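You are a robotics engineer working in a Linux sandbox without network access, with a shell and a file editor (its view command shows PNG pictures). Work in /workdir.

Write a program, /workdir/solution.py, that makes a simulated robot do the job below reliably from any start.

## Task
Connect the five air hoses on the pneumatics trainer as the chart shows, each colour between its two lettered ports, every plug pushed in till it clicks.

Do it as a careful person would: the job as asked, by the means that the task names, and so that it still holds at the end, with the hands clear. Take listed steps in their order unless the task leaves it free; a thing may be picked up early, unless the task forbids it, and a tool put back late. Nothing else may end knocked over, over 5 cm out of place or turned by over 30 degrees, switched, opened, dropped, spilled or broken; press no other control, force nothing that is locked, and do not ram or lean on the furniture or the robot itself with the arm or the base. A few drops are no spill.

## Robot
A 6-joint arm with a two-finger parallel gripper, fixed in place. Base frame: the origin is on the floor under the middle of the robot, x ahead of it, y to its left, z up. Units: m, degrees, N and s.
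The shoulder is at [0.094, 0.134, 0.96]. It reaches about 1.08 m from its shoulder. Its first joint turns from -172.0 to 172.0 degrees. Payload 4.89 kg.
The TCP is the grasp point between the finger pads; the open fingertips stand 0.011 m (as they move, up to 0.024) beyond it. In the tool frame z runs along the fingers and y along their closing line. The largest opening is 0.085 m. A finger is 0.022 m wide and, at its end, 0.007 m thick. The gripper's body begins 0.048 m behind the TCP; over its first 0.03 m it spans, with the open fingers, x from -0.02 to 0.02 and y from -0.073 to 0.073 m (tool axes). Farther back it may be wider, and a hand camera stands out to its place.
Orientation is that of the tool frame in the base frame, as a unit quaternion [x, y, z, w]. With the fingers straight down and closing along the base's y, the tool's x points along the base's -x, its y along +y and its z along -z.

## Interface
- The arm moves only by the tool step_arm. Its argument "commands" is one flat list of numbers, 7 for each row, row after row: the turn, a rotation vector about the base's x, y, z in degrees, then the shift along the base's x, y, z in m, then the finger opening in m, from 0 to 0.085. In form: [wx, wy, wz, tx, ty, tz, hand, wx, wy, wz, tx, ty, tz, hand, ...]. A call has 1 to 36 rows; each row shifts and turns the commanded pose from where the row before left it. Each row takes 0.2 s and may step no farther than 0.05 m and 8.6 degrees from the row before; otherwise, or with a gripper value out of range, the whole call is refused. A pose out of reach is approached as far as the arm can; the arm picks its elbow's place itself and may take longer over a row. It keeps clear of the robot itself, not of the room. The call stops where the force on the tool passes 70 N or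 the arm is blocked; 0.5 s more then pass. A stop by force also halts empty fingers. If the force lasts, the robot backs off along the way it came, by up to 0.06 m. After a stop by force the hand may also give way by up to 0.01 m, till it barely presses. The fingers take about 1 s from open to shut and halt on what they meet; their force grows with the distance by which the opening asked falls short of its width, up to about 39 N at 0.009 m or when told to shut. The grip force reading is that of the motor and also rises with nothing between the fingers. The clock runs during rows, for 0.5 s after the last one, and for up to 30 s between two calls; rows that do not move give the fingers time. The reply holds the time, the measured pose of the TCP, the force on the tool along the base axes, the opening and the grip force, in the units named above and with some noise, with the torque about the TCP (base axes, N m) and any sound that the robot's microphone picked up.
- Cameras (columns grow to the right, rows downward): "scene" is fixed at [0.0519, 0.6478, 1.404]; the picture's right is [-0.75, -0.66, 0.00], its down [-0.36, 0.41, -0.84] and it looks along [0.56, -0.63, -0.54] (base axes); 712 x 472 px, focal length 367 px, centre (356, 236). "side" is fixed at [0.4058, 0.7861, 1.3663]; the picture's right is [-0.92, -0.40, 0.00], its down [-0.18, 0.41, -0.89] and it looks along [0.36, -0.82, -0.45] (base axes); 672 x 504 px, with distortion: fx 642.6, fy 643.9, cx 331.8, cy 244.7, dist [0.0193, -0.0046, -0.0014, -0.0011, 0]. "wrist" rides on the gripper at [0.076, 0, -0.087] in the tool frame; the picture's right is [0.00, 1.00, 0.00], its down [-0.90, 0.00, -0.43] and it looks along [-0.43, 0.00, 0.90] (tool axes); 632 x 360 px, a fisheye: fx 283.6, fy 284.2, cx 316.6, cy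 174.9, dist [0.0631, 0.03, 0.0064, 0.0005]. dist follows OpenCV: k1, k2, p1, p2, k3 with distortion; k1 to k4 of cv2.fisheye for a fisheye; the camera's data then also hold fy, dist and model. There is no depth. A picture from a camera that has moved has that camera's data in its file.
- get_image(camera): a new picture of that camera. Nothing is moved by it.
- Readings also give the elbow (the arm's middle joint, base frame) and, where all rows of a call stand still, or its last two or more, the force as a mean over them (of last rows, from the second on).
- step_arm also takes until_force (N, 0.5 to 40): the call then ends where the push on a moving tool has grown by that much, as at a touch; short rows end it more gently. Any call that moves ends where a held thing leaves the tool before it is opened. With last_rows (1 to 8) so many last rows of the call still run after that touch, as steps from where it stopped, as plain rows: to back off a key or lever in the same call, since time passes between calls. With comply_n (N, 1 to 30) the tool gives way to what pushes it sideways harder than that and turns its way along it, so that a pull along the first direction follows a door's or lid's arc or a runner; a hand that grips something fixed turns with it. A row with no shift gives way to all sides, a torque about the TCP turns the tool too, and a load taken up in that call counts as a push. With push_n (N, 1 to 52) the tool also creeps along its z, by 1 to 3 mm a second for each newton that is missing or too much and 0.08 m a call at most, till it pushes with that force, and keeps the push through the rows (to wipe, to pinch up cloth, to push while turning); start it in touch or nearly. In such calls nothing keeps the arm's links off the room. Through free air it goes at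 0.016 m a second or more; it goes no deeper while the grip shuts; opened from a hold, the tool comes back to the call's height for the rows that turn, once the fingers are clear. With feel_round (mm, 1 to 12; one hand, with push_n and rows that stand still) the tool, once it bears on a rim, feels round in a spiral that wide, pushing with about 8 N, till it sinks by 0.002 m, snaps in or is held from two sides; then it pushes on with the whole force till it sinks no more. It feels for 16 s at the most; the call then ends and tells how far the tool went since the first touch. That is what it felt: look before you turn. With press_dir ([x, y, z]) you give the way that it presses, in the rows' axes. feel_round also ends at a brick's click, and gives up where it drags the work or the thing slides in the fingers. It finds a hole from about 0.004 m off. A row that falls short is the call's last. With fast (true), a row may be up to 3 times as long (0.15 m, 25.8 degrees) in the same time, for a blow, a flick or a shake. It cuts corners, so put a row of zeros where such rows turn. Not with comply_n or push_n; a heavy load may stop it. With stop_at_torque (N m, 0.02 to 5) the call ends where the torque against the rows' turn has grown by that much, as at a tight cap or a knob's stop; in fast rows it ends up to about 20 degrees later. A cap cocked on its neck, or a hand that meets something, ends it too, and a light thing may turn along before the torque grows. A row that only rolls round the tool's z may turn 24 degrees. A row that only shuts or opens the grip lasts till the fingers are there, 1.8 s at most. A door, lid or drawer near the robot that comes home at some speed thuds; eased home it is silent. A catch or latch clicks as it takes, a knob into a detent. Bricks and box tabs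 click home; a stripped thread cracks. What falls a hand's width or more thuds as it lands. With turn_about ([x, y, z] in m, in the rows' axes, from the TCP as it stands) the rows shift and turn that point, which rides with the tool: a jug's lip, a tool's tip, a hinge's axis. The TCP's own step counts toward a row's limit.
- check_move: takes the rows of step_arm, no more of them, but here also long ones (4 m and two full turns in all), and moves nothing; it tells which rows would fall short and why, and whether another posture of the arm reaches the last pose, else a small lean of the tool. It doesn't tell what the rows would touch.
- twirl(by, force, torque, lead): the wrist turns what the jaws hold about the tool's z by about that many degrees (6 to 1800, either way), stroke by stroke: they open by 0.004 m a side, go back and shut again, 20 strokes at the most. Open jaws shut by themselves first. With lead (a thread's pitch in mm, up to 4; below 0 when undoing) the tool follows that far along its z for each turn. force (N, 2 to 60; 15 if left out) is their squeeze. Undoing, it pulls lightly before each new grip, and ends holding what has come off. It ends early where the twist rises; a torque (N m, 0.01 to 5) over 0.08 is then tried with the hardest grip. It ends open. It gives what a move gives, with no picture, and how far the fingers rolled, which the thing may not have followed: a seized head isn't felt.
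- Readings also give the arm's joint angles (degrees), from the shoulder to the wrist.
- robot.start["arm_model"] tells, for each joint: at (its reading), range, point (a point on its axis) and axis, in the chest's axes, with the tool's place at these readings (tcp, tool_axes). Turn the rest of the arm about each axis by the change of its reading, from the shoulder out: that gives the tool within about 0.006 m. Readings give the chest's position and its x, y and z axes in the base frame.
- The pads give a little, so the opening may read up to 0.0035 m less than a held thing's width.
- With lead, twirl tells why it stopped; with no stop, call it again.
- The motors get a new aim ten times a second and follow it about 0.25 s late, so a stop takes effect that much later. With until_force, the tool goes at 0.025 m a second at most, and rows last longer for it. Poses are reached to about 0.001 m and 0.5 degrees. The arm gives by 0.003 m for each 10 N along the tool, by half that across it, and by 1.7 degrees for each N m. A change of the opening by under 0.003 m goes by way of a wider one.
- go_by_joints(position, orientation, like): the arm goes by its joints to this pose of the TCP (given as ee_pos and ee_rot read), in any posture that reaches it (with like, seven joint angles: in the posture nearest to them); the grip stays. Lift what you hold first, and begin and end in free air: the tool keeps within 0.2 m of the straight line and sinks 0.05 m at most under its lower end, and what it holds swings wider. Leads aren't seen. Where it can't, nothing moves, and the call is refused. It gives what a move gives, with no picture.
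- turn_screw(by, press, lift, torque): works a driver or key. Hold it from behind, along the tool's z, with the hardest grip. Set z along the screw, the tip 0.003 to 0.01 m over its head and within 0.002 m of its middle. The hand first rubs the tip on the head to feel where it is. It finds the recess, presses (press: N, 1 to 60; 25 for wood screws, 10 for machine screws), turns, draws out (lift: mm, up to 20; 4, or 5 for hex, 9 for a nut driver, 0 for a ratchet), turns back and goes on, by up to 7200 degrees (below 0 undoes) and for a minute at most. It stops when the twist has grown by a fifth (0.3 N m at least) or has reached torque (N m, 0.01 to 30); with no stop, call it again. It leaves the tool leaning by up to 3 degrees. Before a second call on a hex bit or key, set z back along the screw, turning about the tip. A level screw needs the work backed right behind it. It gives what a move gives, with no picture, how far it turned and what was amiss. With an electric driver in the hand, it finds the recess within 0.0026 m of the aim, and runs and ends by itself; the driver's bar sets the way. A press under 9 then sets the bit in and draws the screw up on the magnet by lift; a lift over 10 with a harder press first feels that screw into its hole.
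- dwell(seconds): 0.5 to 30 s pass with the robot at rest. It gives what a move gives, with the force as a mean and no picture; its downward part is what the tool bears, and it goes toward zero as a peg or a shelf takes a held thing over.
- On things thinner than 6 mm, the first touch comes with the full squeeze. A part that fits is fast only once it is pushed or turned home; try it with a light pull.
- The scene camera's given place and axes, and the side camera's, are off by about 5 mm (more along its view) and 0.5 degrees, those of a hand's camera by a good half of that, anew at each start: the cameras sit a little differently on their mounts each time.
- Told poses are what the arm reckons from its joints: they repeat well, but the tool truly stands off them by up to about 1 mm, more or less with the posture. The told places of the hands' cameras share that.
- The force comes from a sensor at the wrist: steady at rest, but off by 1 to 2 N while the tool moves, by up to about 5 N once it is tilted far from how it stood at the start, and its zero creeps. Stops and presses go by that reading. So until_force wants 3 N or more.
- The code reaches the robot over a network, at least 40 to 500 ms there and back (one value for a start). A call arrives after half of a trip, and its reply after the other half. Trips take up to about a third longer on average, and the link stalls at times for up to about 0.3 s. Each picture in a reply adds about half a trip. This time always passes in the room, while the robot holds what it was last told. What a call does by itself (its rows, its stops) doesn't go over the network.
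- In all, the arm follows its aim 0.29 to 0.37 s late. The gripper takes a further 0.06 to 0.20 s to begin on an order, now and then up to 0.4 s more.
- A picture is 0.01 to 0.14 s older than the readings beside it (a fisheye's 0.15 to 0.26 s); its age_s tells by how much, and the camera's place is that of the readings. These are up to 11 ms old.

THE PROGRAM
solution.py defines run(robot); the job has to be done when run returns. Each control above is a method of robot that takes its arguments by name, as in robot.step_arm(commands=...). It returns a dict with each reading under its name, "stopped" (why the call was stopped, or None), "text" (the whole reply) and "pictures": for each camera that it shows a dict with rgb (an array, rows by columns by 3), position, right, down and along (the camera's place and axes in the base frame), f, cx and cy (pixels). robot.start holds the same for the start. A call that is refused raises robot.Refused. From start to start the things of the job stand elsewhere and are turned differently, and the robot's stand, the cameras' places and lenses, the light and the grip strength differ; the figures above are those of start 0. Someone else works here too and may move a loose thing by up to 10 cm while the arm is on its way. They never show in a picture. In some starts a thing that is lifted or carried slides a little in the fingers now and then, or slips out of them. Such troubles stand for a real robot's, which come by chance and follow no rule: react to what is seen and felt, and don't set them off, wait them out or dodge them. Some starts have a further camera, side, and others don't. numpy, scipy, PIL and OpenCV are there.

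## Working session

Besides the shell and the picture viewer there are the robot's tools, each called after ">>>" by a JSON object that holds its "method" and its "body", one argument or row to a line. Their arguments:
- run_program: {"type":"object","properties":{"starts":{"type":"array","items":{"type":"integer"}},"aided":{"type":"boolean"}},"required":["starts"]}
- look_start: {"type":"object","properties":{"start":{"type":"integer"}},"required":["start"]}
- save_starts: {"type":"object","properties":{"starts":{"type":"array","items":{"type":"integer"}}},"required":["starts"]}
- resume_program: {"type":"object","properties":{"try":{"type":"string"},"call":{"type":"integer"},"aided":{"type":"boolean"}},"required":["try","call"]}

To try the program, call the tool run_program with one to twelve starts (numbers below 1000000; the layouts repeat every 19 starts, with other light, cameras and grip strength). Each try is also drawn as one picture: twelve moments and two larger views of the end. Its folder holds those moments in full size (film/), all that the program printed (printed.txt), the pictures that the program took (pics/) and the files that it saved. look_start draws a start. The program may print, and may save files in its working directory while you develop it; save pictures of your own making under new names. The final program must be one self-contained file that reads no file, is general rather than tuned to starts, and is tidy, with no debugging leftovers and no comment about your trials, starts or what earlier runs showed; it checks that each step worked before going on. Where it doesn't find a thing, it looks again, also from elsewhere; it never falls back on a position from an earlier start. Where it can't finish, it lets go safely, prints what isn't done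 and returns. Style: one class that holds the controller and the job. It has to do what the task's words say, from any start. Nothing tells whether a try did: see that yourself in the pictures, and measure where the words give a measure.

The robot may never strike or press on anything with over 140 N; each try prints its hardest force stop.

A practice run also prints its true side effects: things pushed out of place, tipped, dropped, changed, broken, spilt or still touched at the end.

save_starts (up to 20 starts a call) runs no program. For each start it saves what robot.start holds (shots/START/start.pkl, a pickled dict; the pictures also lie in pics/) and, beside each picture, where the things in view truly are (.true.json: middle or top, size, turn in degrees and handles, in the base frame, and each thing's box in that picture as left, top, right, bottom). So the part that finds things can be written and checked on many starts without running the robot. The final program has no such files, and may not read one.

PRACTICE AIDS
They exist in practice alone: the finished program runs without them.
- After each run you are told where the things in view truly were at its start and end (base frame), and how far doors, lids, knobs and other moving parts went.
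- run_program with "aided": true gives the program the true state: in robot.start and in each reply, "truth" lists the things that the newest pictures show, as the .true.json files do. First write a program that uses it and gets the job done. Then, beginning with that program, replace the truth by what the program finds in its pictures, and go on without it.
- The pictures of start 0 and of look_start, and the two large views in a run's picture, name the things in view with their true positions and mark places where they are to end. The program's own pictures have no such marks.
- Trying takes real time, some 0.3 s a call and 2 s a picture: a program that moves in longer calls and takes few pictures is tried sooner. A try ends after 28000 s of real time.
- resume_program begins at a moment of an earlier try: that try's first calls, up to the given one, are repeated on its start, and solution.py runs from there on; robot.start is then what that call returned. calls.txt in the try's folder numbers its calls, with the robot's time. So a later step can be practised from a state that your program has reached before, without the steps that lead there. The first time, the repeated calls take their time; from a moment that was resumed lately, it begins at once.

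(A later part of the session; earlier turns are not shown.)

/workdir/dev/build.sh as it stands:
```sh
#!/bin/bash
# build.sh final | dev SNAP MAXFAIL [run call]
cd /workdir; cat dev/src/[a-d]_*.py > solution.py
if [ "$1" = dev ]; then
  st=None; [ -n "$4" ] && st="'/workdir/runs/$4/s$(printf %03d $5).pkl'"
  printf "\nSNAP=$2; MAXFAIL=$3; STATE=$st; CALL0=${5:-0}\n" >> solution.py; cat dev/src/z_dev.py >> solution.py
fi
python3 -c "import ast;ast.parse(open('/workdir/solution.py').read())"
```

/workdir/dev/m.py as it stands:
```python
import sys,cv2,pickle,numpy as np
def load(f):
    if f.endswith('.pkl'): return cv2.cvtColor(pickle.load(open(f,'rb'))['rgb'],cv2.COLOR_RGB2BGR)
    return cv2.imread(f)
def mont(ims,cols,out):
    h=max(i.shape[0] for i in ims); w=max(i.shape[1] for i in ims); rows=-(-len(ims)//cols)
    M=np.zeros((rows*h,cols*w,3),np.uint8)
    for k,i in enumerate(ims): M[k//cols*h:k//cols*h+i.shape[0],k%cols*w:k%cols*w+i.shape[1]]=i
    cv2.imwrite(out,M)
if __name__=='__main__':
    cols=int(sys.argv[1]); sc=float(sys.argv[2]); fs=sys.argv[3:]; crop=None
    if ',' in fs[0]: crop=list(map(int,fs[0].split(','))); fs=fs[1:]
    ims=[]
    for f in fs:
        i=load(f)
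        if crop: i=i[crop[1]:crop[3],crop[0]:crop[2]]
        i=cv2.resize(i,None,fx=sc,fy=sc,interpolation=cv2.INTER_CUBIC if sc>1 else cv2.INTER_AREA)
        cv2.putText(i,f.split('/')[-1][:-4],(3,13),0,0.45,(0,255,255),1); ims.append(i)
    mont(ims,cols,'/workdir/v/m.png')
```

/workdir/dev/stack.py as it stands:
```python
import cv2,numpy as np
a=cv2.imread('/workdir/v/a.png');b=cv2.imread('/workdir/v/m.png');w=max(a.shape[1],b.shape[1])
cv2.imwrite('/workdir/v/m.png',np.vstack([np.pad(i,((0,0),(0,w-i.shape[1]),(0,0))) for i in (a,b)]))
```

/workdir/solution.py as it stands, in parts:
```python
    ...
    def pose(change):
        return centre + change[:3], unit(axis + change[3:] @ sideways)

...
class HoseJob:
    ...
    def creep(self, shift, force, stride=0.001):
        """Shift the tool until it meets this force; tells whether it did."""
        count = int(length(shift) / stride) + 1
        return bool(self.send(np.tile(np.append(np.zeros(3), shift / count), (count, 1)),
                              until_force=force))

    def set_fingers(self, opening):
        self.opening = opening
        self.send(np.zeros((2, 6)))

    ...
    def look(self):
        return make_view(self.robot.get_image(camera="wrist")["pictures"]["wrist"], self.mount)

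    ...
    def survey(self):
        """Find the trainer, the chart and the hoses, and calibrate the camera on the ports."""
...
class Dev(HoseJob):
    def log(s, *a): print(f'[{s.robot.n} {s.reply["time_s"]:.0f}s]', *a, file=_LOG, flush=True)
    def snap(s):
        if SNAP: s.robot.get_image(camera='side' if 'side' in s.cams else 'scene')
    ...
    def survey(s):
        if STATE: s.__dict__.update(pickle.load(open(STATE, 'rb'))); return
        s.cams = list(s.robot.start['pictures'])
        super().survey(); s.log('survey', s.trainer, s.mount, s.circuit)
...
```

View /workdir/v/m.png

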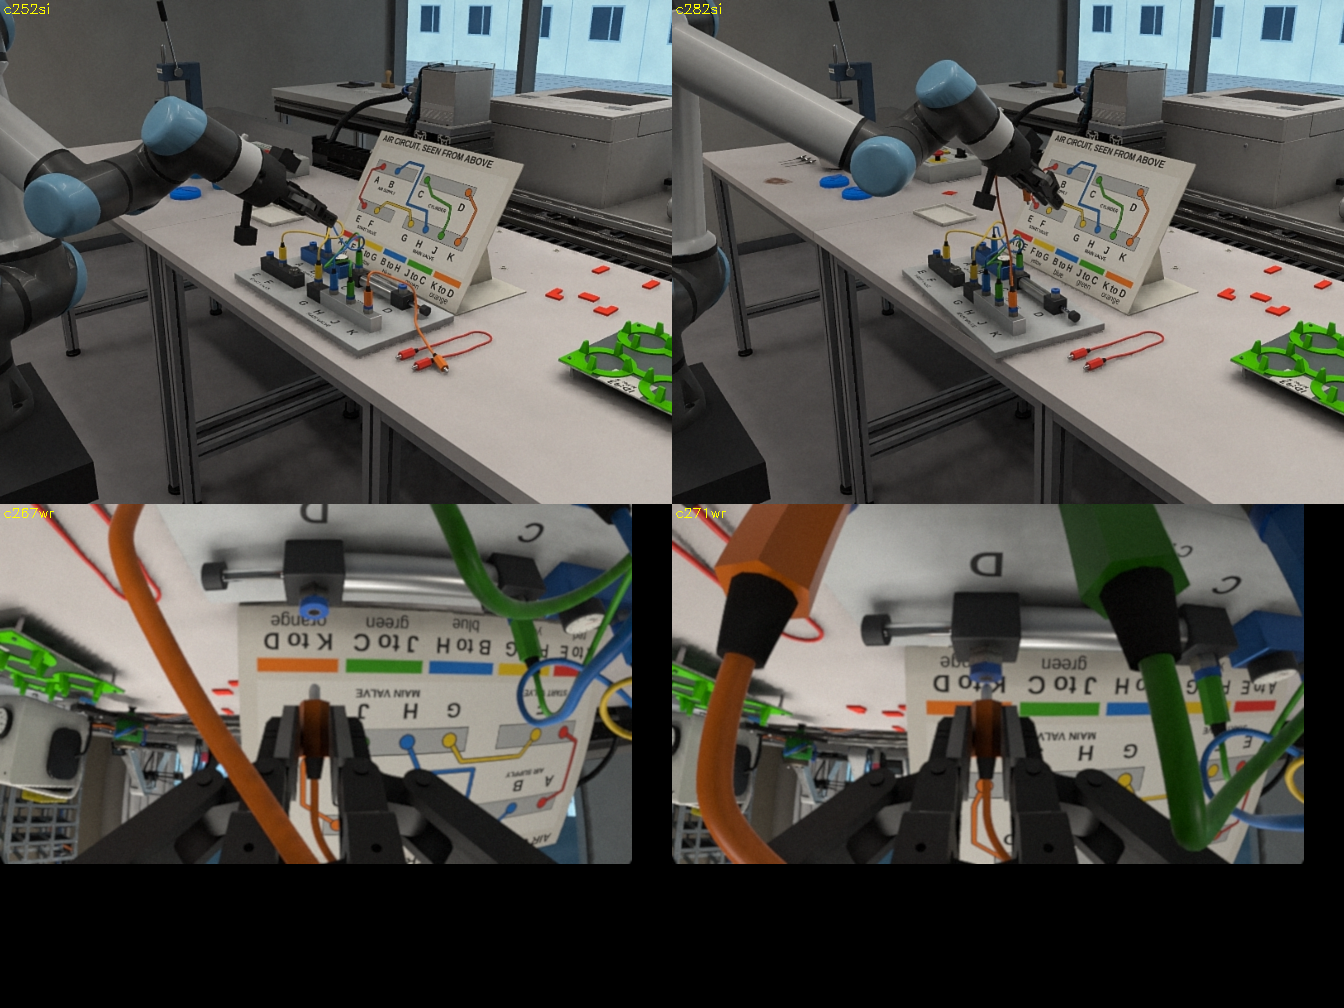

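```bash
cd /workdir && sed -n 276,283p runs/011_start3/calls.txt | cut -c1-150; dev/build.sh dev 1 0 011_start3 252; sed -i 's/CALL0=252/CALL0=279/' solution.py; cat >> solution.py <<'E'

def _run(s):
    s.survey(); s.opening=0.026
    for k in range(5):
        s.look(); s.snap()
        c=s.creep(-0.025*s.pose[1][:,2],4,0.005); s.log(k,c,s.reply['wrist_force'],s.reply['wrist_torque'],s.pose[0])
        if c: break
    s.look(); s.snap()
    s.set_fingers(0.06); s.log(s.reply['wrist_force']); s.look(); s.snap()
Dev.run=_run
E
```

```text
276 585.3 s step_arm
277 586.6 s step_arm
278 587.7 s step_arm
279 589.2 s step_arm
280 593.3 s step_arm
281 595.6 s step_arm
282 595.9 s get_image
283 600.4 s step_arm
```

>>> {"method": "resume_program", "body": {
  "try": "011_start3",
  "call": 279
}}

```text
start 3: the program ran to its end; ended at 601 s after 14 calls; force stops 0; side effects: air orange hose is still touched; picture: runs/012_start3/film.png
truly, at the start (base frame, m): red air hose middle [0.741, -0.347, 0.853]; red hose plug middle [0.645, -0.324, 0.856], turned -79.0 degrees; red hose plug middle [0.644, -0.364, 0.856], turned 156.0 degrees; yellow air hose middle [0.841, 0.315, 0.853]; yellow hose plug middle [0.748, 0.349, 0.856], turned 174.0 degrees; yellow hose plug middle [0.743, 0.311, 0.856], turned 180.0 degrees; blue air hose middle [0.807, -0.413, 0.853]; blue hose plug middle [0.712, -0.434, 0.856], turned -156.0 degrees; blue hose plug middle [0.728, -0.471, 0.856], turned -134.0 degrees; green air hose middle [0.734, 0.278, 0.853]; green hose plug middle [0.659, 0.341, 0.856], turned 167.0 degrees; green hose plug middle [0.64, 0.306, 0.856], turned 139.0 degrees; orange air hose middle [0.833, 0.233, 0.853]; orange hose plug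 middle [0.736, 0.219, 0.856], turned 86.0 degrees; orange hose plug middle [0.75, 0.181, 0.856], turned -166.0 degrees; pneumatics trainer middle [0.688, -0.07, 0.879], turned -90.0 degrees
truly, at the end (base frame, m): red air hose middle [0.741, -0.346, 0.853]; red hose plug middle [0.645, -0.324, 0.856], turned -79.0 degrees; red hose plug middle [0.643, -0.363, 0.856], turned 129.0 degrees; yellow air hose middle [0.687, -0.018, 0.97]; yellow hose plug middle [0.644, -0.074, 0.922], turned -31.0 degrees; yellow hose plug middle [0.643, 0.05, 0.921], turned 0.0 degrees; blue air hose middle [0.715, -0.061, 0.962]; blue hose plug middle [0.747, 0.04, 0.922], turned -16.0 degrees; blue hose plug middle [0.643, -0.124, 0.921], turned 122.0 degrees; green air hose middle [0.692, -0.084, 0.943]; green hose plug middle [0.643, -0.174, 0.921], turned 18.0 degrees; green hose plug middle [0.748, -0.065, 0.921], turned 31.0 degrees; orange air hose middle [0.66, -0.176, 0.999]; orange hose plug middle [0.746, -0.193, 0.922], turned -107.0 degrees; orange hose plug middle [0.643, -0.224, 0.922], turned -1.0 degrees; pneumatics trainer middle [0.688, -0.07, 0.879], turned -90.0 degrees
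filled 7 fails 0 real 33
```

```bash
cd /workdir && R=$(ls -d runs/*|tail -1); cat $R/log.txt; python3 dev/m.py 3 0.7 $(ls $R/c*wr.pkl | tail -6); cp v/m.png v/a.png; python3 dev/m.py 3 2.2 230,160,430,340 $(ls $R/c*si.pkl | sed -n '1p;5p;6p'); python3 dev/stack.py
```

```text
[282 592s] 0 False [1.5, -0.2, -1.5] [0.01, -0.01, 0.08] [ 0.7118 -0.1946  0.9532]
[285 594s] 1 False [1.9, -0.6, -1.3] [0.04, 0.05, 0.11] [ 0.6944 -0.1953  0.9708]
[288 597s] 2 True [3.1, -1.2, -3.0] [-0.02, 0.01, 0.08] [ 0.6781 -0.1949  0.9864]
[291 600s] [4.6, -2.0, -4.5]
[293 600s] END {'J': 'green', 'C': 'green', 'B': 'blue', 'H': 'blue', 'F': 'yellow', 'G': 'yellow', 'K': 'orange'} {'red': 0, 'yellow': 2, 'blue': 2, 'green': 2, 'orange': 2} real 33
```

View /workdir/v/m.png

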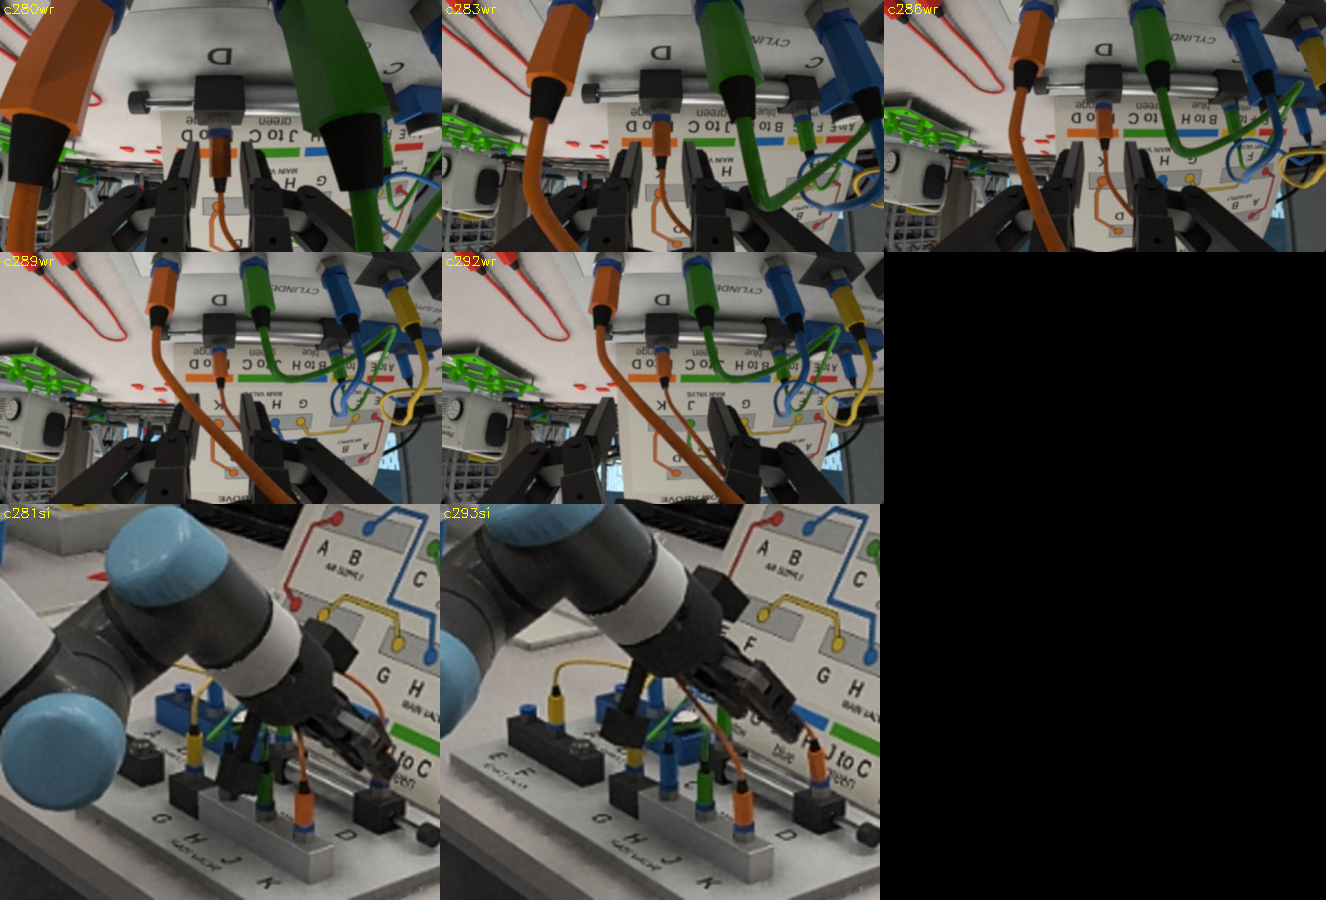

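```bash
cd /workdir && for R in runs/011_start{2,3,9}; do grep -E "survey|tail|hanging|plug|inserted" $R/log.txt | awk '/survey/{print substr($0,1,60)} /tail/{print; t=1} /hanging/{print} /inserted/{if(t)u=1;t=0} /plug/{if(u)print substr($0,1,110);u=0}'; done | cut -d' ' -f3- ; ls runs/011_start2 | grep -E "c2[0-4]" | tr '\n' ' '; python3 dev/m.py 2 1 runs/011_start2/c2{22,26,30,44}wr.pkl runs/011_start9/c22{2,6}wr.pkl 2>&1 | tail -1
```

```text
survey [ 0.7011 -0.0595  0.851  -3.7493] [-0.0019  
tail J [ 0.6136 -0.3936  0.8575] [-0.1521 -0.9884 -0.    ]
hanging [ 0.0854  0.0032 -0.2895] [-0.0496 -0.0188  0.2894]
plug [ 0.6306 -0.3615  0.8616] [-0.315  -0.9406 -0.1266] 1.07 local [-0.051 -0.306  0.011] ([0.631, 
tail B [0.8181 0.2504 0.8575] [ 0.2377  0.9713 -0.    ]
hanging [ 0.0538  0.0148 -0.291 ] [-0.0147 -0.0057  0.2901]
plug [0.8195 0.2089 0.8575] [-0.1223  0.9925  0.    ] 1.09 local [0.101 0.275 0.006] ([0.821, 0.208
tail F [0.8266 0.233  0.8575] [ 0.6915  0.7224 -0.    ]
hanging [ 0.0509  0.0502 -0.2907] [-0.012  -0.0422  0.2893]
plug [0.8287 0.1619 0.8626] [ 0.4789  0.8216 -0.3092] 1.07 local [0.113 0.229 0.012] ([0.829, 0.16,
survey [ 0.6878 -0.0697  0.8506  0.2029] [ 0.0013  
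tail J [ 0.644  -0.4099  0.8571] [ 0.0035 -1.     -0.    ]
hanging [ 0.0482 -0.0219 -0.29  ] [-0.0119  0.0042  0.2896]
plug [ 0.6439 -0.3852  0.862 ] [-0.3363 -0.8909 -0.3053] 1.05 local [-0.045 -0.315  0.011] ([0.645, 
tail B [0.6579 0.2305 0.8571] [-0.4258  0.9048 -0.    ]
hanging [ 0.0717 -0.0197 -0.2902] [-0.0324  0.031   0.2904]
plug [0.684  0.1895 0.8582] [-0.6775  0.7288 -0.0988] 1.09 local [-0.003  0.259  0.008] ([0.685, 0.
tail F [0.6823 0.2817 0.8571] [ 0.1702  0.9854 -0.    ]
hanging [ 0.0461  0.0414 -0.2915] [-0.0083 -0.03    0.2917]
plug [0.6984 0.2216 0.8625] [-0.3354  0.9124 -0.2344] 1.09 local [0.012 0.291 0.012] ([0.699, 0.221
tail K [ 0.6441 -0.4599  0.8571] [ 0.0035 -1.     -0.    ]
hanging [ 0.0621 -0.0255 -0.2906] [-0.0263  0.0086  0.2901]
plug [ 0.6641 -0.3822  0.8606] [-0.2643 -0.9466 -0.1846] 1.08 local [-0.025 -0.312  0.01 ] ([0.665,
tail A [0.6856 0.3222 0.8571] [-0.2622  0.965  -0.    ]
hanging [ 0.0671 -0.0215 -0.2904] [-0.0288  0.0364  0.2906]
plug [0.7252 0.2161 0.8585] [-0.4479  0.891  -0.0738] 1.08 local [0.038 0.286 0.008] ([0.726, 0.216
survey [ 0.6805  0.0313  0.8503 -3.8929] [-0.0014  
tail J [ 0.6126 -0.3049  0.8568] [-0.0679 -0.9977 -0.    ]
hanging [ 0.0839  0.0157 -0.2902] [-0.0457 -0.0291  0.2903]
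plug [ 0.6148 -0.2666  0.8632] [-0.4531 -0.8665 -0.2095] 1.02 local [-0.045 -0.302  0.013] ([0.615, 
tail B [0.7026 0.3675 0.8568] [-0.1926  0.9813 -0.    ]
hanging [ 0.0592  0.0178 -0.2907] [-0.0235 -0.0038  0.2902]
plug [0.7283 0.3421 0.8619] [-0.4513  0.8923 -0.0133] 1.09 local [0.027 0.313 0.012] ([0.728, 0.342
tail F [0.6801 0.3862 0.8568] [ 0.1546  0.988  -0.    ]
hanging [ 0.1017  0.0152 -0.2904] [-0.0646 -0.      0.2904]
plug [0.6536 0.2885 0.8578] [-0.1395  0.9607 -0.2401] 1.0 local [-0.044  0.255  0.008] ([0.652, 0.2
c207wr.pkl c209wr.pkl c211wr.pkl c213wr.pkl c219wr.pkl c223wr.pkl c227wr.pkl c231wr.pkl c242si.pkl c244wr.pkl c246wr.pkl c247si.pkl FileNotFoundError: [Errno 2] No such file or directory: 'runs/011_start2/c222wr.pkl'
```

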